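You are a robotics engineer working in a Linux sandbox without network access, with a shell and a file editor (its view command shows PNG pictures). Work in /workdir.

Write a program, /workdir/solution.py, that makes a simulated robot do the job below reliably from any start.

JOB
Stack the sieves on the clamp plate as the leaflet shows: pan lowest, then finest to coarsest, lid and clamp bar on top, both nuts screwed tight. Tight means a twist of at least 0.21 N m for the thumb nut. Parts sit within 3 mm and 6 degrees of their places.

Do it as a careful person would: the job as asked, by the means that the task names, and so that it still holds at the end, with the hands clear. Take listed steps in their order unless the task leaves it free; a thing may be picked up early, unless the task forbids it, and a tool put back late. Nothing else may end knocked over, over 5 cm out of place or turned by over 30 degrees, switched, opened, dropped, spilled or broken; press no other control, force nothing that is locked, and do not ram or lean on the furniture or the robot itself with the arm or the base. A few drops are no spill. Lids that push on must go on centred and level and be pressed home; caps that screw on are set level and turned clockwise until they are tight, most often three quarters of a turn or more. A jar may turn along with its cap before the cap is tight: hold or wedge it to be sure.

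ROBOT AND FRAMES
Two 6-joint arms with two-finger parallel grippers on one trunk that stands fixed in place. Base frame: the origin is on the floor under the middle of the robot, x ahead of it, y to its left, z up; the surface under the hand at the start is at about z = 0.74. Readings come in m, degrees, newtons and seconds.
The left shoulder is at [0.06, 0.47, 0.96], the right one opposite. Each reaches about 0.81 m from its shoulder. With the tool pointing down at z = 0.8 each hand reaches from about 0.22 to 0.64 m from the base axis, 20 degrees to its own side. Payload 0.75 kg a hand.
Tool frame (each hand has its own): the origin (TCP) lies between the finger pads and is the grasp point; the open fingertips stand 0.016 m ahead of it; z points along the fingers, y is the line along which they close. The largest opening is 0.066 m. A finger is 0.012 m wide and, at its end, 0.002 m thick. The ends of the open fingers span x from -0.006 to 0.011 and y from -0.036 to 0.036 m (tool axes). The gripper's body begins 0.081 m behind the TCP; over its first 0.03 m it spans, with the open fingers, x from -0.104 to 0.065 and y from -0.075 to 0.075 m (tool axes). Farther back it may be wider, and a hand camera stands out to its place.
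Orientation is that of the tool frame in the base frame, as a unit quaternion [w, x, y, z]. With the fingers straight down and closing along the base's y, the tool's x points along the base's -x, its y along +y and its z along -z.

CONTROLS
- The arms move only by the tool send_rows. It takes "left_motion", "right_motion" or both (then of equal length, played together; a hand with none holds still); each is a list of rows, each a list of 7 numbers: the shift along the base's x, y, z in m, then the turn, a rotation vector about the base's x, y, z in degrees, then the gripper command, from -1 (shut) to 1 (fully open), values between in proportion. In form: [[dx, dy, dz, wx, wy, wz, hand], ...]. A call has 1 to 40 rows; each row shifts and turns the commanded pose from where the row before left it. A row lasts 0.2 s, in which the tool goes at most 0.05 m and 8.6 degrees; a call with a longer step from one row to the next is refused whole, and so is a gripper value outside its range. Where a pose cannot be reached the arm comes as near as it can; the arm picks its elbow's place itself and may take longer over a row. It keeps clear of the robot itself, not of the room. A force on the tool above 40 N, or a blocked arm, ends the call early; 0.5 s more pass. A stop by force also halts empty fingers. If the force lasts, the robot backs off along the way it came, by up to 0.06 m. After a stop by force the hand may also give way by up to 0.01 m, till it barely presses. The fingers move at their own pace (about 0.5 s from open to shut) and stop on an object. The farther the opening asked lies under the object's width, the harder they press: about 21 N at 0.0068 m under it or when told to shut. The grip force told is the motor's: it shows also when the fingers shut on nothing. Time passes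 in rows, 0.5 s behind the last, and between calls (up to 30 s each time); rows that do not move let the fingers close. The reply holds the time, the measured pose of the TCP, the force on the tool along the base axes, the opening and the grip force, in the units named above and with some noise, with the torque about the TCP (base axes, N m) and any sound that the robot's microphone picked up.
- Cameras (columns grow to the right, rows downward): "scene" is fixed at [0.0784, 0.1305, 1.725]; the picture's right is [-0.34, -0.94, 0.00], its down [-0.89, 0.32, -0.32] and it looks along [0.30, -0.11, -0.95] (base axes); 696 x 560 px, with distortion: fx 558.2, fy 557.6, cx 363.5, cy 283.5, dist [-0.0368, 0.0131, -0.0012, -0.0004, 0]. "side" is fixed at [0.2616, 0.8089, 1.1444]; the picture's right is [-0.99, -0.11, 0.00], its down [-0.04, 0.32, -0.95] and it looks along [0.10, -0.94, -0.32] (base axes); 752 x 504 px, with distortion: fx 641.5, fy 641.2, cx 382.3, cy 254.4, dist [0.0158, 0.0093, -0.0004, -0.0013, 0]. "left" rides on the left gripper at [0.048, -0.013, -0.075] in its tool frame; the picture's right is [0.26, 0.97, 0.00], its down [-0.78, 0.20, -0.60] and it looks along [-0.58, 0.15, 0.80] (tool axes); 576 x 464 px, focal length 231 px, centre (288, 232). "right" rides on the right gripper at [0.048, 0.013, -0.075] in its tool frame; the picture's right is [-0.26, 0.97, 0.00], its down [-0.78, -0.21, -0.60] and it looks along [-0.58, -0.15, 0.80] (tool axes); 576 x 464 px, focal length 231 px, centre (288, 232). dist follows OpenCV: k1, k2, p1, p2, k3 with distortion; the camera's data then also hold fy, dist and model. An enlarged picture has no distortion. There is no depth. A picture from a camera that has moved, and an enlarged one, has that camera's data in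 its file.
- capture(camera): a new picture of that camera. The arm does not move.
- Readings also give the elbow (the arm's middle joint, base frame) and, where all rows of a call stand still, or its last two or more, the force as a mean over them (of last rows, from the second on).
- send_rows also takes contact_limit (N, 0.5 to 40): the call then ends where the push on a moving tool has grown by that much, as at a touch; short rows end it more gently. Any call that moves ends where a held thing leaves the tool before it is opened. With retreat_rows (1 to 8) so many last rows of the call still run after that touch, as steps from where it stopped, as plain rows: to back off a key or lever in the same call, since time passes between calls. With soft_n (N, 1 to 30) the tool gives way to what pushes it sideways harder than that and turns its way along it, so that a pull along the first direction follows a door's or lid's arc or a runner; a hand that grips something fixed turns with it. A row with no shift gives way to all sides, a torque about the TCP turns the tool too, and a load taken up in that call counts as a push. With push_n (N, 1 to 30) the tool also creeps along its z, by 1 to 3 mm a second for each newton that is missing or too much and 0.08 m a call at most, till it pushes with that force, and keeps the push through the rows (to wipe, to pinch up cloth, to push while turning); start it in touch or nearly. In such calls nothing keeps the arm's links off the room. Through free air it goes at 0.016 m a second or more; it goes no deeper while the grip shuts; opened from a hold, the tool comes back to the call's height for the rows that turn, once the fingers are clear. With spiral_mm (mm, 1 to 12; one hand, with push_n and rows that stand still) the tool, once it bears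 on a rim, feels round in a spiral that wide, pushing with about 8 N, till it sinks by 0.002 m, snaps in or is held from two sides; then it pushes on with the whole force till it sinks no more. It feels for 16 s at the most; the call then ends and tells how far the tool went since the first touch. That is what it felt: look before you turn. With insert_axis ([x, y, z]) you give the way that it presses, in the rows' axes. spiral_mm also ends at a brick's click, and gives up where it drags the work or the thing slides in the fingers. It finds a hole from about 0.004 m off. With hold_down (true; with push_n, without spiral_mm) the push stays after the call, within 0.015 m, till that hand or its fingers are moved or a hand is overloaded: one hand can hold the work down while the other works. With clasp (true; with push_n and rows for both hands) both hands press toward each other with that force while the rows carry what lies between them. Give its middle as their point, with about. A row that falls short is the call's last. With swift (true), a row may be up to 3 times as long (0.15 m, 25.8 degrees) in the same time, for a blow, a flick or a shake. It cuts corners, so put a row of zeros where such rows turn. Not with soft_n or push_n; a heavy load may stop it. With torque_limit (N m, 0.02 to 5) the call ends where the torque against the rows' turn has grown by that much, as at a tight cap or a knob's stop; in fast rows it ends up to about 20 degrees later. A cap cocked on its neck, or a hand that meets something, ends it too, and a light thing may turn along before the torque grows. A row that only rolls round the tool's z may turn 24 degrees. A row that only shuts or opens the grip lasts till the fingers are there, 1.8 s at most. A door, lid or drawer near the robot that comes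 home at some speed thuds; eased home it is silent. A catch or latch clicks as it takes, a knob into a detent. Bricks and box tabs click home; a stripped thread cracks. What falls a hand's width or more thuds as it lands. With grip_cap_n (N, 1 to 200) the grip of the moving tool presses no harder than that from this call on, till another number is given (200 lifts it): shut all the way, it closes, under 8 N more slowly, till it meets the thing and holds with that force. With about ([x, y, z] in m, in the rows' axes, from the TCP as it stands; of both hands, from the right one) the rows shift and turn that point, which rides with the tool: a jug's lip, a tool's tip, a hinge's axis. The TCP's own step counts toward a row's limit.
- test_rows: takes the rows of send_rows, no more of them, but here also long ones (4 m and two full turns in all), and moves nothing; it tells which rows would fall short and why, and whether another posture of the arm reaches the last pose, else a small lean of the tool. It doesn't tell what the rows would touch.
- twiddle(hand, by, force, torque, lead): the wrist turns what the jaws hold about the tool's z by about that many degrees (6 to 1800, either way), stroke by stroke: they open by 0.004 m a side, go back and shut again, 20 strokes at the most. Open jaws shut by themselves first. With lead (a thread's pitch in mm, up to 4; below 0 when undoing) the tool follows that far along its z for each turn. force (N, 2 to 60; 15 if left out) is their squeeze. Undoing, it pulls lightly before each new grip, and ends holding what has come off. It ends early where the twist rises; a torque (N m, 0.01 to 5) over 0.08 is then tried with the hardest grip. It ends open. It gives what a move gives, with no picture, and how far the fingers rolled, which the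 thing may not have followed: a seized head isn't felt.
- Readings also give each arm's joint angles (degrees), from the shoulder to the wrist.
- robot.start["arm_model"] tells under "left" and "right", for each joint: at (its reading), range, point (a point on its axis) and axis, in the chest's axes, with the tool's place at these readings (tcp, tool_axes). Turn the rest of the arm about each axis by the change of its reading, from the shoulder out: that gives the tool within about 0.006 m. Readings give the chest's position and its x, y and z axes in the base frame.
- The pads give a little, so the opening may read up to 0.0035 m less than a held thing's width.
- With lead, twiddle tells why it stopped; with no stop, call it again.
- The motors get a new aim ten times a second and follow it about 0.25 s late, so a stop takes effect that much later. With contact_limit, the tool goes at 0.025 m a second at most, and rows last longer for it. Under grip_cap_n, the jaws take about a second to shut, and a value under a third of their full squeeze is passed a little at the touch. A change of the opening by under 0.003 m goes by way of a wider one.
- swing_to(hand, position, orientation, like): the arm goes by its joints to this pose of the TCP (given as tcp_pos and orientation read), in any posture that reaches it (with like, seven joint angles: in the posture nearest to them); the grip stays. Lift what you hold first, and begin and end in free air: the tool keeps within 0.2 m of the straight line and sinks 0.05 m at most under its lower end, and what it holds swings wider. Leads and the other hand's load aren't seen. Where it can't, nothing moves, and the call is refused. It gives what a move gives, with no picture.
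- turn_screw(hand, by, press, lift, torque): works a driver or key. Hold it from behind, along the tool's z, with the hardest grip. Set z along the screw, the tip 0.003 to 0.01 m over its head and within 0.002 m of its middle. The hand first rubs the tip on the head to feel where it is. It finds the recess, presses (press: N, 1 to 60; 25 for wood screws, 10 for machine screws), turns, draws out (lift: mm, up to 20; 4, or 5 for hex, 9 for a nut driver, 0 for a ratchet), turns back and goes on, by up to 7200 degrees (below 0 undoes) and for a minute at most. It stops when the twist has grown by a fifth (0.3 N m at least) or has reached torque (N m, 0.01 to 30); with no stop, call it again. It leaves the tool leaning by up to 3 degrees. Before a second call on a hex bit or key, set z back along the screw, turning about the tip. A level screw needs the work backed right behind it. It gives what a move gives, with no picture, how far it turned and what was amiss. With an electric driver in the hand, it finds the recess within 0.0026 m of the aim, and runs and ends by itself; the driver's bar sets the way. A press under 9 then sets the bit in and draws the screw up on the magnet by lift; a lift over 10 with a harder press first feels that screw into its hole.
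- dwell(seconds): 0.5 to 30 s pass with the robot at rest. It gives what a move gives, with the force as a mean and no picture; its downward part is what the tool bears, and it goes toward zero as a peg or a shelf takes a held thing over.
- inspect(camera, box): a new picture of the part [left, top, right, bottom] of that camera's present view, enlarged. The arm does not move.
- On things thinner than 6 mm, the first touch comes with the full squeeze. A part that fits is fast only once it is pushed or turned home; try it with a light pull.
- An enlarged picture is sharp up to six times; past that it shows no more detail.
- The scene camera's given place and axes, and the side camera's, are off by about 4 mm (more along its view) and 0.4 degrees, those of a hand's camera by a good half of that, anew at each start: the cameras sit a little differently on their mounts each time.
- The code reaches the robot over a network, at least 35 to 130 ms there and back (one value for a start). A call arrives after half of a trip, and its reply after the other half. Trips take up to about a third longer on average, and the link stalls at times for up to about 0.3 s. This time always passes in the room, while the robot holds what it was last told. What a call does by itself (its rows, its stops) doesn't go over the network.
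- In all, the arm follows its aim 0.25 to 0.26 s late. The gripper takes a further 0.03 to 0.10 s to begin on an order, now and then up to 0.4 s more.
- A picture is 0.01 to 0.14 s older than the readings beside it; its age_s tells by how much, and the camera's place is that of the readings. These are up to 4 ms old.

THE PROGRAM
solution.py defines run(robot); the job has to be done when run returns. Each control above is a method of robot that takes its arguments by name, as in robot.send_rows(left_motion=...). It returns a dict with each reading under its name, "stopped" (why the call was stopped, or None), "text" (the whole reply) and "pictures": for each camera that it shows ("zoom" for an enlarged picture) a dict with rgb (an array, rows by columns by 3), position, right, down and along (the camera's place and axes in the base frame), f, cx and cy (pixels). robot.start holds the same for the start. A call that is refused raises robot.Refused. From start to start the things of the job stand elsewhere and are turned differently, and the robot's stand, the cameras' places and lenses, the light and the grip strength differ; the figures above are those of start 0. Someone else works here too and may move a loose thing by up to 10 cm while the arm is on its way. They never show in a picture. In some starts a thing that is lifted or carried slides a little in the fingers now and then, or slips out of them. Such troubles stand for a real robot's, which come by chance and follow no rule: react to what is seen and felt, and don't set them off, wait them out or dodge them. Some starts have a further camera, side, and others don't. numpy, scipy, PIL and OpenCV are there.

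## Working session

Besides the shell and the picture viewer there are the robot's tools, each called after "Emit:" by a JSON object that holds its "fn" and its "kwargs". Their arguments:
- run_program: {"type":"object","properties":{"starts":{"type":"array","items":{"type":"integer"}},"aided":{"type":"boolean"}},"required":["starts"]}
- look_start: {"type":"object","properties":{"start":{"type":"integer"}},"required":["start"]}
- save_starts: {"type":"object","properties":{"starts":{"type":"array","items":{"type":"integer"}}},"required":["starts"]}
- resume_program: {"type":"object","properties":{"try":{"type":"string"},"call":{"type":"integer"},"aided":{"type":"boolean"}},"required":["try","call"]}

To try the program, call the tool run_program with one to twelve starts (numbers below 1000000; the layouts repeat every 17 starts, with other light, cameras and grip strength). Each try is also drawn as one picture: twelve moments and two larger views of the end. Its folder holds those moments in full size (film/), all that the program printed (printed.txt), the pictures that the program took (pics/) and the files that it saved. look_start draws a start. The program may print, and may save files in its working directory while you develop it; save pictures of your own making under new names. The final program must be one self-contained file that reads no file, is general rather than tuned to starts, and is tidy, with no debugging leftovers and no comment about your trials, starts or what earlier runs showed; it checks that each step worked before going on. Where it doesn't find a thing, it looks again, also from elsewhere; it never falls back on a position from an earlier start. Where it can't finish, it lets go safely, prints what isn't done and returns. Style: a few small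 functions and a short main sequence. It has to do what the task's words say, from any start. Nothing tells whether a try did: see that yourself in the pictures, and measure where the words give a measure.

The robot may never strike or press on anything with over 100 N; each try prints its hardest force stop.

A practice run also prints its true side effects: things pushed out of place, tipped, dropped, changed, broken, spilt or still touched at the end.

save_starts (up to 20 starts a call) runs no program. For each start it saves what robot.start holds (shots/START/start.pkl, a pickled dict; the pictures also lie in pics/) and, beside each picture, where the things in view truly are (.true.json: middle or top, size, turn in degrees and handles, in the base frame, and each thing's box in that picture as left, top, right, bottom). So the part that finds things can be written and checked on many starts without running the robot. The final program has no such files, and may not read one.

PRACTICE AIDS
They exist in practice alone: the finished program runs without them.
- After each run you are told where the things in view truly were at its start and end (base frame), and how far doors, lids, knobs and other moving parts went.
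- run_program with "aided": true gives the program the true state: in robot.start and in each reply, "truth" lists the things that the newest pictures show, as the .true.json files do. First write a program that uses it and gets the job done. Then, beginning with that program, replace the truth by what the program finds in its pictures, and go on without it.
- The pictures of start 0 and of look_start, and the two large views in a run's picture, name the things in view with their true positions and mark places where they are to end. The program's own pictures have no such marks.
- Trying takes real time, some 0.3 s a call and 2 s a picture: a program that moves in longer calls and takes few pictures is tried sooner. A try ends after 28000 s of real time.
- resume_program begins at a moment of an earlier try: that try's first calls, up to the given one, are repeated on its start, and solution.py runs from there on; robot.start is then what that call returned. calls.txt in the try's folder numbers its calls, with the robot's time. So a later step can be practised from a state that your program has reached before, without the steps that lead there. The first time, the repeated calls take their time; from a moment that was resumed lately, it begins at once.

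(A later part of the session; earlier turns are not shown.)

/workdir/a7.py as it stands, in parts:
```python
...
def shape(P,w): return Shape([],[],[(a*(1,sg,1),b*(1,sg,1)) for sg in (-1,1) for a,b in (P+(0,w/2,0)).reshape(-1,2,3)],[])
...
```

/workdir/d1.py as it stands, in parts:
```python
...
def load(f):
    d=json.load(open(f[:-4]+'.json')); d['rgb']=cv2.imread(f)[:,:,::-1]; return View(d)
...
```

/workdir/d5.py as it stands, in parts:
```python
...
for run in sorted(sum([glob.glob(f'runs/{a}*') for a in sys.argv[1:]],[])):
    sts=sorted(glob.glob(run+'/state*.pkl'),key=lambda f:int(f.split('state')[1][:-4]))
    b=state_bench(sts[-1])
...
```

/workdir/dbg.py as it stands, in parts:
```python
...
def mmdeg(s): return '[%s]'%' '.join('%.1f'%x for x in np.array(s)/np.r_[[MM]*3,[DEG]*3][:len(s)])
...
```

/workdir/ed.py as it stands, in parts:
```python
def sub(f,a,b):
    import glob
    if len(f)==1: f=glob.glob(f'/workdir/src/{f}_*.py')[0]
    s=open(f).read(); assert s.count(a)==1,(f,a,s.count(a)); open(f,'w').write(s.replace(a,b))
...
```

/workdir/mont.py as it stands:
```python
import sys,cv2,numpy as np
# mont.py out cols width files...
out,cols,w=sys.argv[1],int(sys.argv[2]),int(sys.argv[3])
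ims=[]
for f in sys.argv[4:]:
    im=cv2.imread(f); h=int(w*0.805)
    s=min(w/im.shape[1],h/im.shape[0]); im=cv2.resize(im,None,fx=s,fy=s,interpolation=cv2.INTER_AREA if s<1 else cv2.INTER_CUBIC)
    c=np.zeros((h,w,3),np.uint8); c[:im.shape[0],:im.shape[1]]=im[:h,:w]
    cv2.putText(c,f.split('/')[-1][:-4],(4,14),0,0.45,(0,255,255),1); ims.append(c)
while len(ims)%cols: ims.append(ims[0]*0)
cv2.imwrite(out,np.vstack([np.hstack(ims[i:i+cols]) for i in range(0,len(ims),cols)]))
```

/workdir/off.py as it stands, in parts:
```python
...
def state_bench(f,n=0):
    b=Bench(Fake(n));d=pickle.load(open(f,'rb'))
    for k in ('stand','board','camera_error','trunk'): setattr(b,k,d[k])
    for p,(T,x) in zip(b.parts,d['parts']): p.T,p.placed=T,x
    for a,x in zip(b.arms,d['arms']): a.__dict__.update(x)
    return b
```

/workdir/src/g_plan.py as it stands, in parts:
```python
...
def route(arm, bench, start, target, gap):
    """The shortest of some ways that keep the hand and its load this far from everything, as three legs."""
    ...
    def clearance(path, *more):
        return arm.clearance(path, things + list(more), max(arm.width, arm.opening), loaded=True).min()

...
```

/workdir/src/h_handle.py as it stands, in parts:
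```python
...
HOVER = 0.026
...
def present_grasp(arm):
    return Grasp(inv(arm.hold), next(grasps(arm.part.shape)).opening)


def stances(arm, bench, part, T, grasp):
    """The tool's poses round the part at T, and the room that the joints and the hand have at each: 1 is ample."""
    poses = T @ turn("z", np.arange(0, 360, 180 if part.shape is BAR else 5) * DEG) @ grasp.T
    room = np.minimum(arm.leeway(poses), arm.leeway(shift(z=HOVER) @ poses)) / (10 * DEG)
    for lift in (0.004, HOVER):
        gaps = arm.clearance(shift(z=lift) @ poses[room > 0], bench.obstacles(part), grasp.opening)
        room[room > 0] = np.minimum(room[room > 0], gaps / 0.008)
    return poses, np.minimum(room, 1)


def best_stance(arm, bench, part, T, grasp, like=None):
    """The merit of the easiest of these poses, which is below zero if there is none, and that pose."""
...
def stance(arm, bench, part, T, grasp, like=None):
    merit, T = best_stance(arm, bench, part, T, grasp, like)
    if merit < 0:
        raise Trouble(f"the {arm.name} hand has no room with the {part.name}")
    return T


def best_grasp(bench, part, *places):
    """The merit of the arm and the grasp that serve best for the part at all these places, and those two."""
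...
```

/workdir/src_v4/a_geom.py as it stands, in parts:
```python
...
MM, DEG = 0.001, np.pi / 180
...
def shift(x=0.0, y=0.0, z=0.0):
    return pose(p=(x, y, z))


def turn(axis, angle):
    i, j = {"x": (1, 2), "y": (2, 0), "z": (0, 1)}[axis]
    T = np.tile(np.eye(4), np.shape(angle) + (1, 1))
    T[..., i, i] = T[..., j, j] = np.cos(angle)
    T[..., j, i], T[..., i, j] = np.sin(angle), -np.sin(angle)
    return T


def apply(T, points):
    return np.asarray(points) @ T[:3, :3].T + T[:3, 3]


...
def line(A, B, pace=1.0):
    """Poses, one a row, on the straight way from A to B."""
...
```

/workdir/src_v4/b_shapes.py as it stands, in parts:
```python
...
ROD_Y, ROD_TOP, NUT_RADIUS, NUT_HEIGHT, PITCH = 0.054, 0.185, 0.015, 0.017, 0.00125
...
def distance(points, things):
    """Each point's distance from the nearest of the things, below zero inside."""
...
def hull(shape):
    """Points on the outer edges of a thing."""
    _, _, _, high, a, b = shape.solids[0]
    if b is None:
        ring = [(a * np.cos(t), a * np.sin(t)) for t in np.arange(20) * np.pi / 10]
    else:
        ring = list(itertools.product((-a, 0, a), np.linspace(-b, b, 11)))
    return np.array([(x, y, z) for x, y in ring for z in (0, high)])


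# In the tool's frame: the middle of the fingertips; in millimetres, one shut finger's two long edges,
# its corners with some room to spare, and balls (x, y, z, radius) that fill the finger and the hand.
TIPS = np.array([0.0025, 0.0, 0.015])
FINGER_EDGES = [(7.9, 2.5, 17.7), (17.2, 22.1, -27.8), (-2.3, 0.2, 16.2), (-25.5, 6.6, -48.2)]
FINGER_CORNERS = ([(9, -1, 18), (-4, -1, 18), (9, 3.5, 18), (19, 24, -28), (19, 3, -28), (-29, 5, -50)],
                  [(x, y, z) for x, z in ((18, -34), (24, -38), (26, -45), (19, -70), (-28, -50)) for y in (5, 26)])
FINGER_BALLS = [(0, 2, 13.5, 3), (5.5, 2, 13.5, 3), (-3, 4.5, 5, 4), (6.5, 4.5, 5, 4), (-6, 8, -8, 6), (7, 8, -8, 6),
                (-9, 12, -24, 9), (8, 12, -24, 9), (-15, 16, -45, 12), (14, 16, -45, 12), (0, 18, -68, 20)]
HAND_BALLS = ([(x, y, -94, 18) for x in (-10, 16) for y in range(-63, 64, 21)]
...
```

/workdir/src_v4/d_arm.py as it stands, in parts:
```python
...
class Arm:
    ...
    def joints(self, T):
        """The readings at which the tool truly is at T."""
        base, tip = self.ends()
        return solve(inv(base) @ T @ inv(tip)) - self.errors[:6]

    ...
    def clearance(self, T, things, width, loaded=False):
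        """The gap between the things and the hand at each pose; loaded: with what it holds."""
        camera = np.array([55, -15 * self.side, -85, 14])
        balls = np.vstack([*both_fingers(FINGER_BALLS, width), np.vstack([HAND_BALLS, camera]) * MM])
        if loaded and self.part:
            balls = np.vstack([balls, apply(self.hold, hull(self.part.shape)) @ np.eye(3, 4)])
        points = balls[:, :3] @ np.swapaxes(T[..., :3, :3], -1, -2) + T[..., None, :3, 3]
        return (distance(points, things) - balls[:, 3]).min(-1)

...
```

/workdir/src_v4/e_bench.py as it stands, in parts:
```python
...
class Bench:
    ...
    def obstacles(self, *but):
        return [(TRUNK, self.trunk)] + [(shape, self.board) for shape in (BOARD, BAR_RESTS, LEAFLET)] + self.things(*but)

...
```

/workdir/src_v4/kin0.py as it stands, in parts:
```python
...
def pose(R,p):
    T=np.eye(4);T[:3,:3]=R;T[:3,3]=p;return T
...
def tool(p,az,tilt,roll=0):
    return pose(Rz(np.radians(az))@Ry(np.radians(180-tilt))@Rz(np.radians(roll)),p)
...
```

```bash
cd /workdir; tail -22 runs/044_start167/trace.txt | cut -c1-260
```

```text
r 21.07 54.55 67.93 40.77 86.12 -128.23 | -0.03 0.09 -0.29 0.00 0.00 0.00 | 0.05 0.02 0.11 -0.02 0.19 0.05 | -1.38 -0.12 -0.20 | 3.47 1.17 2.94 0.75 -1.93 -0.52
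r 21.08 54.56 67.89 40.77 86.12 -128.23 | -0.04 -0.00 -0.15 0.00 0.00 0.00 | 0.01 0.04 0.06 -0.04 -0.03 0.09 | -0.38 -0.17 -0.61 | 3.82 1.20 2.99 0.77 -2.00 -0.56
r 21.04 51.52 68.51 40.70 88.02 -126.63 | -0.00 -3.02 0.45 -0.07 1.91 1.60 | 0.05 0.51 0.11 -0.19 -0.28 0.02 | -1.24 -0.59 -5.33 | 3.91 1.24 3.14 0.80 -2.03 -0.54
r 20.80 43.01 65.55 40.81 97.34 -119.28 | -0.00 -9.44 -2.50 0.11 9.32 7.35 | 0.06 0.70 -0.14 -0.22 -0.03 0.31 | -0.23 -0.21 -5.61 | 3.91 1.24 3.14 0.80 -2.03 -0.54
r 39.91 32.86 86.17 2.81 24.01 3.26 | 19.05 -10.85 20.75 -38.00 -73.33 122.54 | -0.01 -0.32 1.83 0.14 -3.01 0.15 | -0.54 -0.97 -2.54 | 4.12 1.43 8.19 1.31 -2.55 -0.45
r 48.64 52.48 59.32 -7.87 31.86 19.38 | 8.74 19.94 -28.68 -10.68 7.85 16.13 | -6.27 0.07 0.71 -1.16 0.52 0.64 | 49.22 -57.64 -6.45 | 4.60 2.31 10.48 0.36 -1.60 -0.16
r 42.37 50.21 59.32 -8.19 35.38 19.03 | 0.00 -2.34 -0.71 0.83 3.00 -0.99 | 0.26 2.08 -0.24 -0.72 -0.33 0.76 | -2.89 -0.37 -21.67 | 0.00 0.00 3.00 0.00 0.00 0.00
r 48.41 49.14 57.66 -6.64 38.10 17.44 | 0.00 -2.10 -1.15 1.55 2.72 -1.58 | 5.99 2.01 -4.89 1.42 1.30 -1.33 | -47.96 57.24 8.12 | 0.00 0.00 3.00 0.00 0.00 0.00
r 54.53 36.33 76.57 -7.19 30.52 18.53 | 0.13 -14.82 23.81 -1.96 -8.89 2.41 | 0.05 -0.15 -0.73 -0.10 0.69 -0.23 | 0.96 1.49 5.32 | 0.00 0.00 3.00 0.00 0.00 0.00
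r -17.76 -27.77 119.90 2.07 88.54 -13.81 | -72.34 -63.95 44.06 9.26 58.03 -32.34 | 0.22 -0.05 -2.47 0.55 1.85 0.53 | 2.98 1.90 13.17 | -0.86 -1.34 -1.79 0.00 0.29 -0.17
r -17.76 -27.77 119.90 2.07 88.54 -13.81 | -0.22 0.05 2.47 0.00 -0.00 -0.00 | 0.28 -0.20 -0.18 -0.03 0.51 0.18 | -1.12 1.30 1.67 | -3.54 -3.05 -13.64 -0.28 1.00 0.04
r 33.76 40.89 74.96 49.39 30.25 -61.07 | 51.25 68.86 -44.77 47.32 -58.29 -47.25 | -0.19 0.91 1.02 2.39 0.37 -1.81 | -5.23 -1.73 -14.44 | -3.20 -3.46 -14.16 -0.29 0.96 0.01
r 33.76 40.89 74.96 49.39 30.25 -61.07 | 0.19 -0.91 -1.02 0.00 0.00 -0.00 | -0.16 0.41 -0.23 0.99 -0.19 -0.92 | 2.07 0.07 -1.64 | 1.51 -1.90 -1.16 -0.41 -0.70 -0.19
r -17.76 -27.77 119.90 2.07 88.54 -13.81 | -51.16 -68.85 44.52 -47.32 58.29 47.25 | 0.41 -0.94 -2.34 0.18 1.32 0.61 | 2.68 1.40 15.77 | 0.83 -1.92 -0.62 -0.53 -0.66 -0.15
r -17.76 -27.77 119.90 2.07 88.54 -13.81 | -0.41 0.94 2.34 0.00 -0.00 -0.00 | -0.20 -0.01 -0.20 -0.00 0.24 0.03 | -0.32 -0.70 1.07 | -1.58 -3.18 -14.81 -0.16 1.06 -0.02
l -33.30 0.15 112.79 -15.28 45.86 39.04 | -49.58 29.20 -7.91 -16.18 -42.09 21.10 | -0.01 0.51 -0.86 0.47 1.82 0.04 | -1.30 0.83 -0.82 | -0.11 -0.30 -3.98 1.29 -0.27 0.04
l -48.15 20.43 78.93 -1.85 59.93 9.51 | -14.79 19.92 -33.22 13.42 14.07 -29.53 | -0.03 0.54 0.44 0.34 -0.08 -0.28 | -0.36 1.52 -7.68 | 1.06 -1.05 -3.24 0.40 -1.20 0.64
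l -48.15 20.43 78.93 -1.85 59.93 9.51 | 0.03 -0.54 -0.44 0.00 -0.00 0.00 | -0.03 0.26 -0.04 0.13 -0.14 -0.27 | 0.54 -0.48 -1.98 | 1.39 -2.41 3.67 -0.35 -1.58 0.48
l -29.07 17.30 98.11 -40.27 39.60 68.65 | 19.12 -3.23 19.05 -38.42 -20.33 59.14 | 0.19 -0.29 0.25 -0.18 0.17 0.07 | -0.55 1.59 1.12 | 1.25 -2.28 4.19 -0.37 -1.59 0.43
l -38.51 -0.02 117.05 -10.07 27.88 18.40 | -9.66 -16.80 18.34 30.20 -11.73 -50.25 | 0.13 -0.04 -0.28 -0.48 -0.27 0.95 | 2.07 -1.11 2.86 | 1.74 -3.71 3.18 -0.26 -1.70 0.32
l 16.31 -28.83 120.77 0.90 87.95 17.95 | 54.75 -28.57 3.75 10.97 60.08 -0.45 | 0.79 -0.79 -0.63 -1.43 0.61 0.07 | -0.37 -2.33 6.14 | -0.12 -2.71 0.61 0.01 -1.15 0.66
l 16.31 -28.83 120.77 0.90 87.95 17.95 | -0.79 0.79 0.63 0.00 0.00 -0.00 | -0.02 0.17 -0.15 -0.22 0.35 -0.20 | -0.17 -0.93 0.14 | 0.21 -0.62 -4.92 1.03 -0.08 -0.01
```

```bash
cd /workdir; grep -n "" runs/044_start167/trace.txt | sed -n 42,62p | cut -c1-240; ls runs/044_start167/film; python3 mont.py /tmp/m.png 2 750 runs/044_start167/d038.jpg runs/044_start167/d041.jpg runs/044_start167/d043.jpg runs/044_start167/d068.jpg
```

```text
42:r 20.80 43.01 65.55 40.81 97.34 -119.28 | -0.00 -9.44 -2.50 0.11 9.32 7.35 | 0.06 0.70 -0.14 -0.22 -0.03 0.31 | -0.23 -0.21 -5.61 | 3.91 1.24 3.14 0.80 -2.03 -0.54
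43:r 39.91 32.86 86.17 2.81 24.01 3.26 | 19.05 -10.85 20.75 -38.00 -73.33 122.54 | -0.01 -0.32 1.83 0.14 -3.01 0.15 | -0.54 -0.97 -2.54 | 4.12 1.43 8.19 1.31 -2.55 -0.45
44:r 48.64 52.48 59.32 -7.87 31.86 19.38 | 8.74 19.94 -28.68 -10.68 7.85 16.13 | -6.27 0.07 0.71 -1.16 0.52 0.64 | 49.22 -57.64 -6.45 | 4.60 2.31 10.48 0.36 -1.60 -0.16
45:r 42.37 50.21 59.32 -8.19 35.38 19.03 | 0.00 -2.34 -0.71 0.83 3.00 -0.99 | 0.26 2.08 -0.24 -0.72 -0.33 0.76 | -2.89 -0.37 -21.67 | 0.00 0.00 3.00 0.00 0.00 0.00
46:r 48.41 49.14 57.66 -6.64 38.10 17.44 | 0.00 -2.10 -1.15 1.55 2.72 -1.58 | 5.99 2.01 -4.89 1.42 1.30 -1.33 | -47.96 57.24 8.12 | 0.00 0.00 3.00 0.00 0.00 0.00
47:r 54.53 36.33 76.57 -7.19 30.52 18.53 | 0.13 -14.82 23.81 -1.96 -8.89 2.41 | 0.05 -0.15 -0.73 -0.10 0.69 -0.23 | 0.96 1.49 5.32 | 0.00 0.00 3.00 0.00 0.00 0.00
48:r -17.76 -27.77 119.90 2.07 88.54 -13.81 | -72.34 -63.95 44.06 9.26 58.03 -32.34 | 0.22 -0.05 -2.47 0.55 1.85 0.53 | 2.98 1.90 13.17 | -0.86 -1.34 -1.79 0.00 0.29 -0.17
49:r -17.76 -27.77 119.90 2.07 88.54 -13.81 | -0.22 0.05 2.47 0.00 -0.00 -0.00 | 0.28 -0.20 -0.18 -0.03 0.51 0.18 | -1.12 1.30 1.67 | -3.54 -3.05 -13.64 -0.28 1.00 0.04
50:r 33.76 40.89 74.96 49.39 30.25 -61.07 | 51.25 68.86 -44.77 47.32 -58.29 -47.25 | -0.19 0.91 1.02 2.39 0.37 -1.81 | -5.23 -1.73 -14.44 | -3.20 -3.46 -14.16 -0.29 0.96 0.01
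51:r 33.76 40.89 74.96 49.39 30.25 -61.07 | 0.19 -0.91 -1.02 0.00 0.00 -0.00 | -0.16 0.41 -0.23 0.99 -0.19 -0.92 | 2.07 0.07 -1.64 | 1.51 -1.90 -1.16 -0.41 -0.70 -0.19
52:r -17.76 -27.77 119.90 2.07 88.54 -13.81 | -51.16 -68.85 44.52 -47.32 58.29 47.25 | 0.41 -0.94 -2.34 0.18 1.32 0.61 | 2.68 1.40 15.77 | 0.83 -1.92 -0.62 -0.53 -0.66 -0.15
53:r -17.76 -27.77 119.90 2.07 88.54 -13.81 | -0.41 0.94 2.34 0.00 -0.00 -0.00 | -0.20 -0.01 -0.20 -0.00 0.24 0.03 | -0.32 -0.70 1.07 | -1.58 -3.18 -14.81 -0.16 1.06 -0.02
54:l -33.30 0.15 112.79 -15.28 45.86 39.04 | -49.58 29.20 -7.91 -16.18 -42.09 21.10 | -0.01 0.51 -0.86 0.47 1.82 0.04 | -1.30 0.83 -0.82 | -0.11 -0.30 -3.98 1.29 -0.27 0.04
55:l -48.15 20.43 78.93 -1.85 59.93 9.51 | -14.79 19.92 -33.22 13.42 14.07 -29.53 | -0.03 0.54 0.44 0.34 -0.08 -0.28 | -0.36 1.52 -7.68 | 1.06 -1.05 -3.24 0.40 -1.20 0.64
56:l -48.15 20.43 78.93 -1.85 59.93 9.51 | 0.03 -0.54 -0.44 0.00 -0.00 0.00 | -0.03 0.26 -0.04 0.13 -0.14 -0.27 | 0.54 -0.48 -1.98 | 1.39 -2.41 3.67 -0.35 -1.58 0.48
57:l -29.07 17.30 98.11 -40.27 39.60 68.65 | 19.12 -3.23 19.05 -38.42 -20.33 59.14 | 0.19 -0.29 0.25 -0.18 0.17 0.07 | -0.55 1.59 1.12 | 1.25 -2.28 4.19 -0.37 -1.59 0.43
58:l -38.51 -0.02 117.05 -10.07 27.88 18.40 | -9.66 -16.80 18.34 30.20 -11.73 -50.25 | 0.13 -0.04 -0.28 -0.48 -0.27 0.95 | 2.07 -1.11 2.86 | 1.74 -3.71 3.18 -0.26 -1.70 0.32
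59:l 16.31 -28.83 120.77 0.90 87.95 17.95 | 54.75 -28.57 3.75 10.97 60.08 -0.45 | 0.79 -0.79 -0.63 -1.43 0.61 0.07 | -0.37 -2.33 6.14 | -0.12 -2.71 0.61 0.01 -1.15 0.66
60:l 16.31 -28.83 120.77 0.90 87.95 17.95 | -0.79 0.79 0.63 0.00 0.00 -0.00 | -0.02 0.17 -0.15 -0.22 0.35 -0.20 | -0.17 -0.93 0.14 | 0.21 -0.62 -4.92 1.03 -0.08 -0.01
00_0s.png
01_17s.png
02_42s.png
03_65s.png
04_91s.png
05_118s.png
06_168s.png
07_198s.png
08_234s.png
09_271s.png
10_315s.png
11_333s.png
```

View /tmp/m.png

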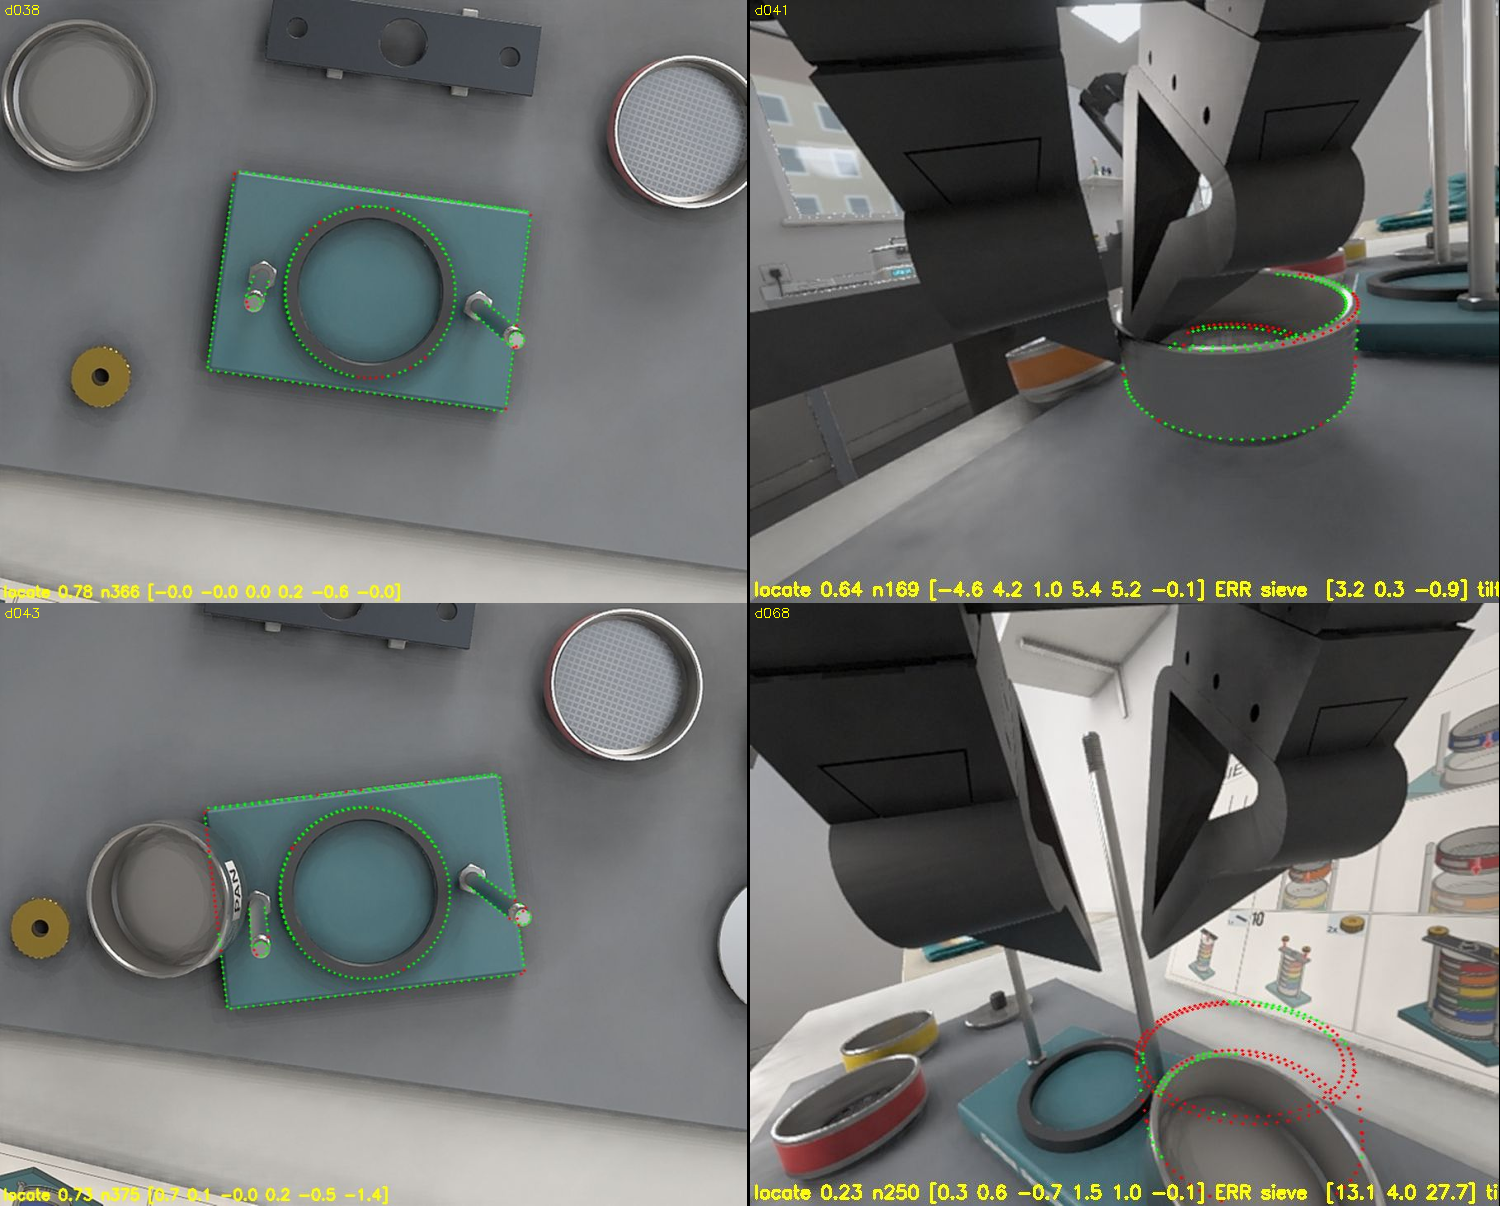

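```bash
cd /workdir; tail -5 runs/044_start167/printed.txt | cut -c1-1500; grep FINAL runs/044_start167/log.txt | cut -c1-1200; python3 mont.py /tmp/m.png 2 750 runs/044_start167/film/06_168s.png runs/044_start167/film/07_198s.png runs/044_start167/film/08_234s.png; grep -h "stand moved" runs/04[0-4]*/log.txt | awk '$4>8' | head -30; grep -l "stand moved [1-9][0-9]\." runs/0[34]*/log.txt
```

```text
Setback: the pan isn't where it was
Setback: no hand can bring the pan to its seat
Setback: no hand can bring the pan to its seat
Setback: no hand can bring the pan to its seat
Not done: putting on the pan, putting on the finest sieve, putting on the fine sieve, putting on the medium sieve, putting on the coarse sieve, putting on the coarsest sieve, putting on the lid, putting on the clamp bar, putting on the left nut, putting on the right nut, tightening the left nut, tightening the right nut
114 FINAL scene [('sieve pan', [0.572, -0.06, 0.777], 21), ('finest sieve', [0.621, -0.229, 0.766], 0), ('fine sieve', [0.449, -0.361, 0.756], 0), ('medium sieve', [0.453, 0.259, 0.766], 0), ('coarse sieve', [0.336, -0.129, 0.762], 10), ('coarsest sieve', [0.437, 0.151, 0.766], 0), ('sieve lid', [0.555, 0.255, 0.764], 0), ('clamp bar', [0.412, 0.005, 0.763], 0), ('thumb nut', [0.598, -0.122, 0.758], 0), ('thumb nut', [0.537, -0.337, 0.748], 0)]
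115 FINAL side [('sieve pan', [0.572, -0.06, 0.777], 21), ('finest sieve', [0.621, -0.229, 0.766], 0), ('fine sieve', [0.449, -0.361, 0.756], 0), ('medium sieve', [0.453, 0.259, 0.766], 0), ('coarse sieve', [0.336, -0.129, 0.762], 10), ('coarsest sieve', [0.437, 0.151, 0.766], 0), ('sieve lid', [0.555, 0.255, 0.764], 0), ('clamp bar', [0.412, 0.005, 0.763], 0), ('thumb nut', [0.598, -0.122, 0.758], 0), ('thumb nut', [0.537, -0.337, 0.748], 0)]
102 stand moved 14.534895384329058
94 stand moved 17.26811249233862
41 stand moved 59.46551303148145
runs/040_start38/log.txt
runs/041_start115/log.txt
runs/044_start167/log.txt
```

View /tmp/m.png

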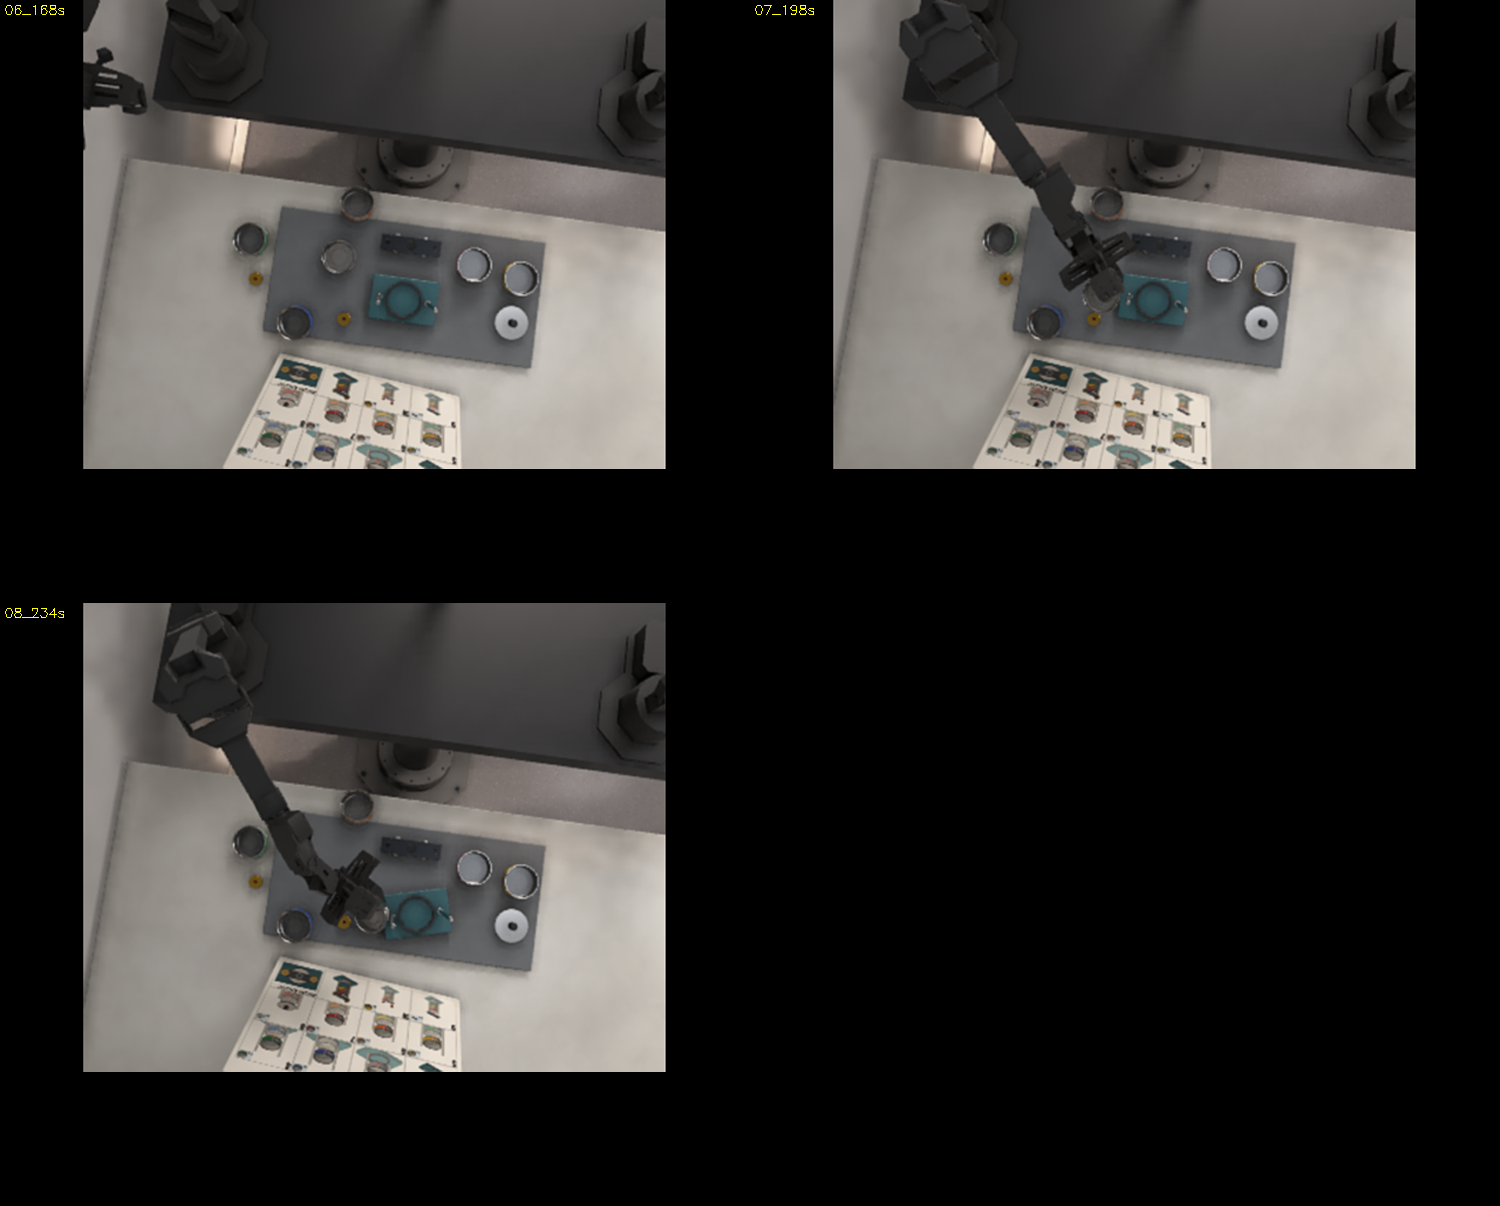

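```bash
cd /workdir; cat off.py; cat > e1.py <<'E'
from off import *
b=state_bench('runs/044_start167/state64.pkl')
arm=b.arms[1];pan=b.parts[0]
m,arm,g=best_grasp(b,pan,pan.T,b.stand@pan.seat);print(m,arm.name)
arm.part=pan;arm.hold=inv(g.T);arm.width=.003;arm.opening=0
print('stand',b.stand[:3,3])
for q in [(20.80,43.01,65.55,40.81,97.34,-119.28),(39.91,32.86,86.17,2.81,24.01,3.26),(48.64,52.48,59.32,-7.87,31.86,19.38)]:
    T=arm.tool(np.array(q)*DEG);print((T@arm.hold)[:3,3]-b.stand[:3,3],arm.clearance(T,b.obstacles(pan),.003,True),arm.clearance(T,b.obstacles(pan),.003,False))
A=arm.tool(np.array((39.91,32.86,86.17,2.81,24.01,3.26))*DEG)
w=line(T,A,.4);print((A-T)[:3,3])
print(arm.clearance(w,b.obstacles(pan),.003,True)*1000)
print(arm.clearance(w,b.obstacles(pan),.003,False)*1000)
E
python3 e1.py
```

```text
from dv import *
import sys,time
g=lib();exec(open('dbg.py').read(),g);globals().update(g)
g['log']=print
class Fake:
    def __init__(s,n): s.start=pickle.load(open(f'shots/{n}/start.pkl','rb'))
def fake_bench(n):
    b=Bench(Fake(n));truth_bench(b,truth(n));return b
def state_bench(f,n=0):
    b=Bench(Fake(n));d=pickle.load(open(f,'rb'))
    for k in ('stand','board','camera_error','trunk'): setattr(b,k,d[k])
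    for p,(T,x) in zip(b.parts,d['parts']): p.T,p.placed=T,x
    for a,x in zip(b.arms,d['arms']): a.__dict__.update(x)
    return b
1.9671049566635121 right
stand [0.54 0.01 0.77]
[-0.08 -0.16  0.1 ] 0.08791298273125578 0.10700956992149298
[-0.01 -0.11  0.07] 0.01698425319878585 0.026804131671910432
[-0.01 -0.    0.02] 0.002977584145672736 0.002977584145672736
[ 0.   -0.11  0.05]
[ 2.1  -2.67  2.37  9.21 16.08 14.31 12.49 11.75 11.92 12.02  7.48  1.48  0.8   4.17 10.36 16.98]
[ 4.57  7.72 12.   17.03 17.13 14.31 12.49 11.75 11.92 12.02 12.07 12.6  14.3  17.87 22.36 26.8 ]
```

```bash
cd /workdir; cat ed.py; sed -n 1,25p dv.py; cat > e2.py <<'E'
from off import *
import glob
g['log']=lambda *a:None
part_i=int(sys.argv[1])
def true_gap(arm,b,path,part):
    dense=np.concatenate([line(A,B,.1) for A,B in zip(path,path[1:])])
    rods=apply(b.stand,[(0,y,z) for y in(-ROD_Y,ROD_Y) for z in np.linspace(0,ROD_TOP-.003,40)])
    rod=min(distance(rods,[(part.shape,T@arm.hold)]).min()-.0038 for T in dense)
    pts=np.array([apply(T@arm.hold,hull(part.shape)) for T in dense])
    return rod,distance(pts,b.obstacles(part)).min(),arm.clearance(dense,b.obstacles(part),arm.width).min(),arm.clearance(dense[-1],b.obstacles(part),arm.width)
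rng=np.random.default_rng(0)
for d in sorted(glob.glob('runs/04[23]_start*'))[part_i::2]+['runs/044_start167']*part_i:
  for f in sorted(glob.glob(d+'/state*.pkl'),key=lambda f:int(f.split('state')[1][:-4]))[1:9]:
    b=state_bench(f)
    p=next((p for p in b.parts if not p.placed),None)
    if p is None or p.T is None: continue
    m,arm,gr=best_grasp(b,p,p.T,b.stand@p.seat)
    if m<0: continue
    S=shift(z=HOVER)@stance(arm,b,p,p.T,gr)
    arm.part=p;arm.width=gr.opening-.014;arm.opening=0
    for sw in (0,8) if p.shape.hollow else (0,):
        arm.hold=inv(gr.T)
        if sw:
            opts=[pose(p=TIPS)@turn('x',s*sw*DEG)@pose(p=-TIPS)@arm.hold for s in(1,-1)]
            c=apply(gr.T,TIPS);opts=[inv(gr.T)@pose(p=c)@turn('x',s*sw*DEG)@pose(p=-c) for s in(1,-1)]
            arm.hold=min(opts,key=lambda h:(S@h)[2,3])
        try: T=shift(z=p.depth+.016)@stance(arm,b,p,b.stand@p.seat,present_grasp(arm))
        except Trouble as t: print(f,p.name,sw,t);continue
        t0=time.time()
        for gap in(.014,.006):
            legs=route(arm,b,S,T,gap)
            if legs: break
        if not legs: print(f,p.name,sw,'NOROUTE');continue
        dt=time.time()-t0
        print(d[5:],p.name.replace(' ','_'),sw,gap,'rod %.1f load %.1f hand %.1f end %.1f'%tuple(1000*x for x in true_gap(arm,b,np.concatenate([[S]]+legs),p)),mmdeg((legs[1][-1]-T)[:3,3]),'%.1f'%dt,flush=True)
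E
export OMP_NUM_THREADS=1; (timeout 550 python3 e2.py 0 > /tmp/e2_0.txt &  timeout 550 python3 e2.py 1 > /tmp/e2_1.txt; wait); cat /tmp/e2_?.txt > /tmp/e2_old.txt; wc -l /tmp/e2_old.txt; awk '$6<9 || $8<7 || $10<5' /tmp/e2_old.txt
```

```text
def sub(f,a,b):
    import glob
    if len(f)==1: f=glob.glob(f'/workdir/src/{f}_*.py')[0]
    s=open(f).read(); assert s.count(a)==1,(f,a,s.count(a)); open(f,'w').write(s.replace(a,b))
def cut(f,a,b,new):
    import glob
    if len(f)==1: f=glob.glob(f'/workdir/src/{f}_*.py')[0]
    s=open(f).read(); i=s.index(a); j=s.index(b,i) if b else len(s); open(f,'w').write(s[:i]+new+s[j:])
import numpy as np, json, cv2, pickle, glob
np.set_printoptions(suppress=True,linewidth=200,precision=4)
def load(f):
    p=json.load(open(f[:-4]+'.json')); p={k:(np.array(v) if isinstance(v,list) else v) for k,v in p.items()}
    p['rgb']=cv2.imread(f)[:,:,::-1].copy(); return p
def ray(p,u,v): return p['along']+p['right']*(u-p['cx'])/p['f']+p['down']*(v-p['cy'])/p['f']
def hit(p,u,v,val,ax=2):
    d=ray(p,u,v); return p['position']+d*(val-p['position'][ax])/d[ax]
def plot(series,title='',w=300,h=240,dots=False):
    im=np.full((h,w,3),255,np.uint8); X=np.concatenate([s[0] for s in series]);Y=np.concatenate([s[1] for s in series])
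    x0,x1,y0,y1=X.min(),X.max()+1e-9,Y.min(),Y.max()+1e-9
    f=lambda x,y:np.c_[10+(np.array(x)-x0)/(x1-x0)*(w-20),h-16-(np.array(y)-y0)/(y1-y0)*(h-34)].round().astype(np.int32)
    cols=[(200,0,0),(0,150,0),(0,0,220),(0,150,200),(200,0,200),(0,0,0)]
    if y0<0<y1: cv2.polylines(im,[f([x0,x1],[0,0])],False,(200,200,200))
    for i,(x,y) in enumerate(series):
        if not dots: cv2.polylines(im,[f(x,y)],False,cols[i%6],1,cv2.LINE_AA)
        for p in f(x,y): cv2.circle(im,tuple(map(int,p)),1,cols[i%6],-1)
    cv2.putText(im,f'{title} y[{y0:.2f},{y1:.2f}]',(4,12),0,.42,(0,0,0),1); cv2.putText(im,f'x[{x0:.2f},{x1:.2f}]',(4,h-3),0,.42,(0,0,0),1)
    return im
def grid(ims,cols):
    ims=list(ims)
    while len(ims)%cols: ims.append(ims[0]*0)
    return np.vstack([np.hstack(ims[i:i+cols]) for i in range(0,len(ims),cols)])
def lib(*names):
    g={'__name__':'dv'}
330 /tmp/e2_old.txt
042_start131 coarse_sieve 0 0.014 rod 12.4 load -0.0 hand 9.3 end 16.7 [0.0 0.0 100.0] 0.3
042_start131 coarse_sieve 8 0.014 rod 12.4 load 1.7 hand 9.3 end 22.2 [-0.0 0.0 100.0] 0.4
042_start141 lid 0 0.014 rod 12.3 load 3.4 hand 31.1 end 31.1 [0.0 -0.0 20.0] 0.3
043_start144 fine_sieve 0 0.014 rod -2.1 load -1.6 hand -6.6 end -4.7 [-117.7 -108.4 50.0] 0.3
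043_start148 coarse_sieve 0 0.014 rod 12.4 load 3.3 hand 8.5 end 19.3 [0.0 -0.0 100.0] 0.2
043_start148 coarse_sieve 8 0.014 rod 12.4 load 3.9 hand 8.5 end 23.4 [-0.0 0.0 100.0] 0.2
042_start132 finest_sieve 0 0.014 rod 12.4 load 6.6 hand 9.3 end 9.3 [-110.0 0.1 0.0] 0.6
042_start132 finest_sieve 8 0.014 rod 12.4 load 6.9 hand 18.5 end 18.5 [-110.0 0.1 0.0] 0.5
042_start140 medium_sieve 0 0.014 rod 0.6 load 0.4 hand -3.2 end -3.2 [-45.3 39.3 180.0] 0.2
043_start147 coarse_sieve 0 0.014 rod 12.4 load 2.8 hand 18.9 end 30.2 [-110.0 -0.4 0.0] 0.4
043_start147 coarse_sieve 8 0.014 rod 12.4 load 2.2 hand 18.9 end 32.5 [-110.0 -0.4 20.0] 0.4
```

```bash
cd /workdir; cp -r src src_v5; python3 - <<'E'
from ed import *
sub('h','''    for lift in (0.004, HOVER):
        gaps = arm.clearance(shift(z=lift) @ poses[room > 0], bench.obstacles(part), grasp.opening)
''','''    for lift, width in ((0.004, grasp.opening), (HOVER, grasp.opening), (0.02, grasp.opening - 0.014)):
        gaps = arm.clearance(shift(z=lift) @ poses[room > 0], bench.obstacles(part), width)
''')
sub('b','''    return np.array([(x, y, z) for x, y in ring for z in (0, high)])
''','''    return np.array([(x, y, z) for x, y in ring for z in (0, high)])


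def bulk(shape):
    """Balls (x, y, z, radius) that fill a thing, so that no rod fits between them."""
    _, _, _, high, a, b = shape.solids[0]
    edge = hull(shape)
    core = edge[::2, :2] * (1 - high / 2 / np.array([a, b or a]))
    core = np.vstack([core, 0.6 * core[::2], 0.25 * core[::4]])
    return np.vstack([edge @ np.eye(3, 4), np.c_[core, np.full_like(core, high / 2)]])
''')
sub('d','''            balls = np.vstack([balls, apply(self.hold, hull(self.part.shape)) @ np.eye(3, 4)])
''','''            load = bulk(self.part.shape)
            balls = np.vstack([balls, np.c_[apply(self.hold, load[:, :3]), load[:, 3]]])
''')
E
export OMP_NUM_THREADS=1; (timeout 550 python3 e2.py 0 > /tmp/e2_0.txt &  timeout 550 python3 e2.py 1 > /tmp/e2_1.txt; wait); cat /tmp/e2_?.txt > /tmp/e2_new.txt; wc -l /tmp/e2_new.txt; awk '$6<11 || $8<7 || $10<7' /tmp/e2_new.txt; grep 167 /tmp/e2_new.txt /tmp/e2_old.txt; diff <(cut -d' ' -f1-15 /tmp/e2_old.txt) <(cut -d' ' -f1-15 /tmp/e2_new.txt) | head -50
```

```text
330 /tmp/e2_new.txt
042_start131 fine_sieve 0 0.014 rod 12.4 load 12.4 hand 5.1 end 5.1 [-60.0 0.0 0.0] 0.4
042_start131 coarse_sieve 0 0.014 rod 12.4 load -0.0 hand 9.3 end 16.7 [0.0 0.0 100.0] 0.6
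042_start131 coarse_sieve 8 0.014 rod 12.4 load 1.7 hand 9.3 end 22.2 [-0.0 0.0 100.0] 0.6
042_start141 lid 0 0.014 rod 12.3 load 3.4 hand 31.1 end 31.1 [0.0 -0.0 20.0] 0.4
043_start148 fine_sieve 0 0.014 rod 12.4 load 12.4 hand 5.1 end 5.1 [-60.0 -0.4 0.0] 0.2
043_start148 coarse_sieve 0 0.014 rod 12.4 load 3.3 hand 8.5 end 19.3 [0.0 -0.0 100.0] 0.3
043_start148 coarse_sieve 8 0.014 rod 12.4 load 3.9 hand 8.5 end 23.4 [-0.0 0.0 100.0] 0.3
042_start132 finest_sieve 0 0.014 rod 12.4 load 6.6 hand 9.3 end 9.3 [-110.0 0.1 0.0] 0.5
042_start132 finest_sieve 8 0.014 rod 12.4 load 6.9 hand 18.5 end 18.5 [-110.0 0.1 0.0] 0.5
043_start147 coarse_sieve 0 0.014 rod 12.4 load 2.8 hand 18.9 end 30.2 [-110.0 -0.4 0.0] 0.5
043_start147 coarse_sieve 8 0.014 rod 12.4 load 2.2 hand 18.9 end 32.5 [-110.0 -0.4 20.0] 0.5
/tmp/e2_new.txt:044_start167 pan 0 0.014 rod 12.4 load 12.6 hand 14.1 end 14.1 [-110.0 -0.1 100.0] 0.5
/tmp/e2_new.txt:044_start167 pan 8 0.014 rod 12.4 load 12.4 hand 18.3 end 18.3 [-110.0 -0.1 100.0] 0.5
/tmp/e2_old.txt:044_start167 pan 0 0.014 rod 12.4 load 12.6 hand 14.1 end 14.1 [-110.0 -0.1 100.0] 0.4
/tmp/e2_old.txt:044_start167 pan 8 0.014 rod 12.4 load 12.4 hand 18.3 end 18.3 [-110.0 -0.1 100.0] 0.4
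102c102
< 043_start144 fine_sieve 0 0.014 rod -2.1 load -1.6 hand -6.6 end -4.7 [-117.7 -108.4 50.0]
---
> 043_start144 fine_sieve 0 0.014 rod 12.4 load 12.5 hand 7.8 end 7.8 [-60.0 0.3 50.0]
227c227
< 042_start140 medium_sieve 0 0.014 rod 0.6 load 0.4 hand -3.2 end -3.2 [-45.3 39.3 180.0]
---
> 042_start140 medium_sieve 0 0.014 rod 12.4 load 12.5 hand 7.8 end 7.8 [-60.0 0.1 50.0]
```

```bash
cd /workdir; cat >> e1.py <<'E'
print('rod in tool',1000*apply(inv(T)@b.stand,[(0,-ROD_Y,z) for z in (.04,.06,.08,.1,.12,.14,.16,.18)]))
for w in (.002,.016): print([ (1000*arm.clearance(shift(z=z-.022)@T,b.obstacles(pan),w)).round(1) for z in (.004,.02,.026)])
# reconstruct hold from logs
seat=b.stand@pan.seat
arm.hold=inv(shift(z=-.022)@T)@seat
print(arm.clearance(line(T,A,.4),b.obstacles(pan),.003,True)*1000)
po,room=stances(arm,b,pan,seat,present_grasp(arm));print(room)
m,T2=best_stance(arm,b,pan,seat,present_grasp(arm));print(m,arm.joints(T2)/DEG)
S=arm.tool(np.array((21.04,51.52,68.51,40.70,88.02,-126.63))*DEG)
legs=route(arm,b,S,shift(z=.022)@T2,.014);print((legs[1][-1]-T2)[:3,3],arm.clearance(legs[2],b.obstacles(pan),.003,True)*1000)
E
python3 e1.py
```

```text
1.9671049566635121 right
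stand [0.54 0.01 0.77]
[-0.08 -0.16  0.1 ] 0.08791298273125578 0.10700956992149298
[-0.01 -0.11  0.07] 0.01698425319878585 0.026804131671910432
[-0.01 -0.    0.02] 0.002977584145672736 0.002977584145672736
[ 0.   -0.11  0.05]
[  2.1   -4.16 -10.93 -17.11 -15.16 -17.05 -18.8  -19.   -18.03 -16.18 -15.84  -9.18  -2.35   4.17  10.36  16.98]
[ 4.57  7.72 12.   17.03 17.13 14.31 12.49 11.75 11.92 12.02 12.07 12.6  14.3  17.87 22.36 26.8 ]
rod in tool [[  34.34  -78.15   -2.6 ]
 [  22.15  -77.9   -18.46]
 [   9.97  -77.65  -34.32]
 [  -2.21  -77.39  -50.18]
 [ -14.39  -77.14  -66.04]
 [ -26.57  -76.89  -81.9 ]
 [ -38.76  -76.63  -97.75]
 [ -50.94  -76.38 -113.61]]
[np.float64(3.0), np.float64(3.0), np.float64(3.0)]
[np.float64(3.0), np.float64(3.0), np.float64(3.0)]
[  4.57  -1.35  -8.23 -15.11 -17.61 -15.76 -17.97 -15.3  -16.6  -15.15 -19.65 -13.08  -6.2    0.68   7.55  14.43]
[ 0.37 -0.21 -0.77 -1.28 -1.67 -1.75 -1.47 -1.71 -2.28 -2.45 -1.91 -1.93 -2.23 -2.35 -1.05 -2.48 -2.48 -2.48 -2.48 -2.48 -2.48 -2.48 -2.48 -2.48 -2.48 -2.48 -2.48 -2.48 -2.48 -2.48 -2.48 -2.48 -2.48
 -2.48 -2.48 -2.48 -2.83 -2.99 -2.48 -2.48 -2.48 -2.48 -2.48 -2.48 -2.48 -2.48 -2.48 -2.48 -2.48 -2.48 -2.48 -2.48 -2.48 -2.48 -2.48 -2.48 -2.48 -2.48 -2.48 -2.48 -2.48 -2.48 -2.48 -2.48 -2.48 -2.48
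 -0.77 -1.34 -0.97 -0.59 -0.2   0.2 ]
1.2866423329341685 [48.64 54.64 59.56 -8.58 29.5  20.2 ]
[-0.11 -0.    0.12] [76.07 60.73 46.41 33.74 22.66 15.12  2.98]
```

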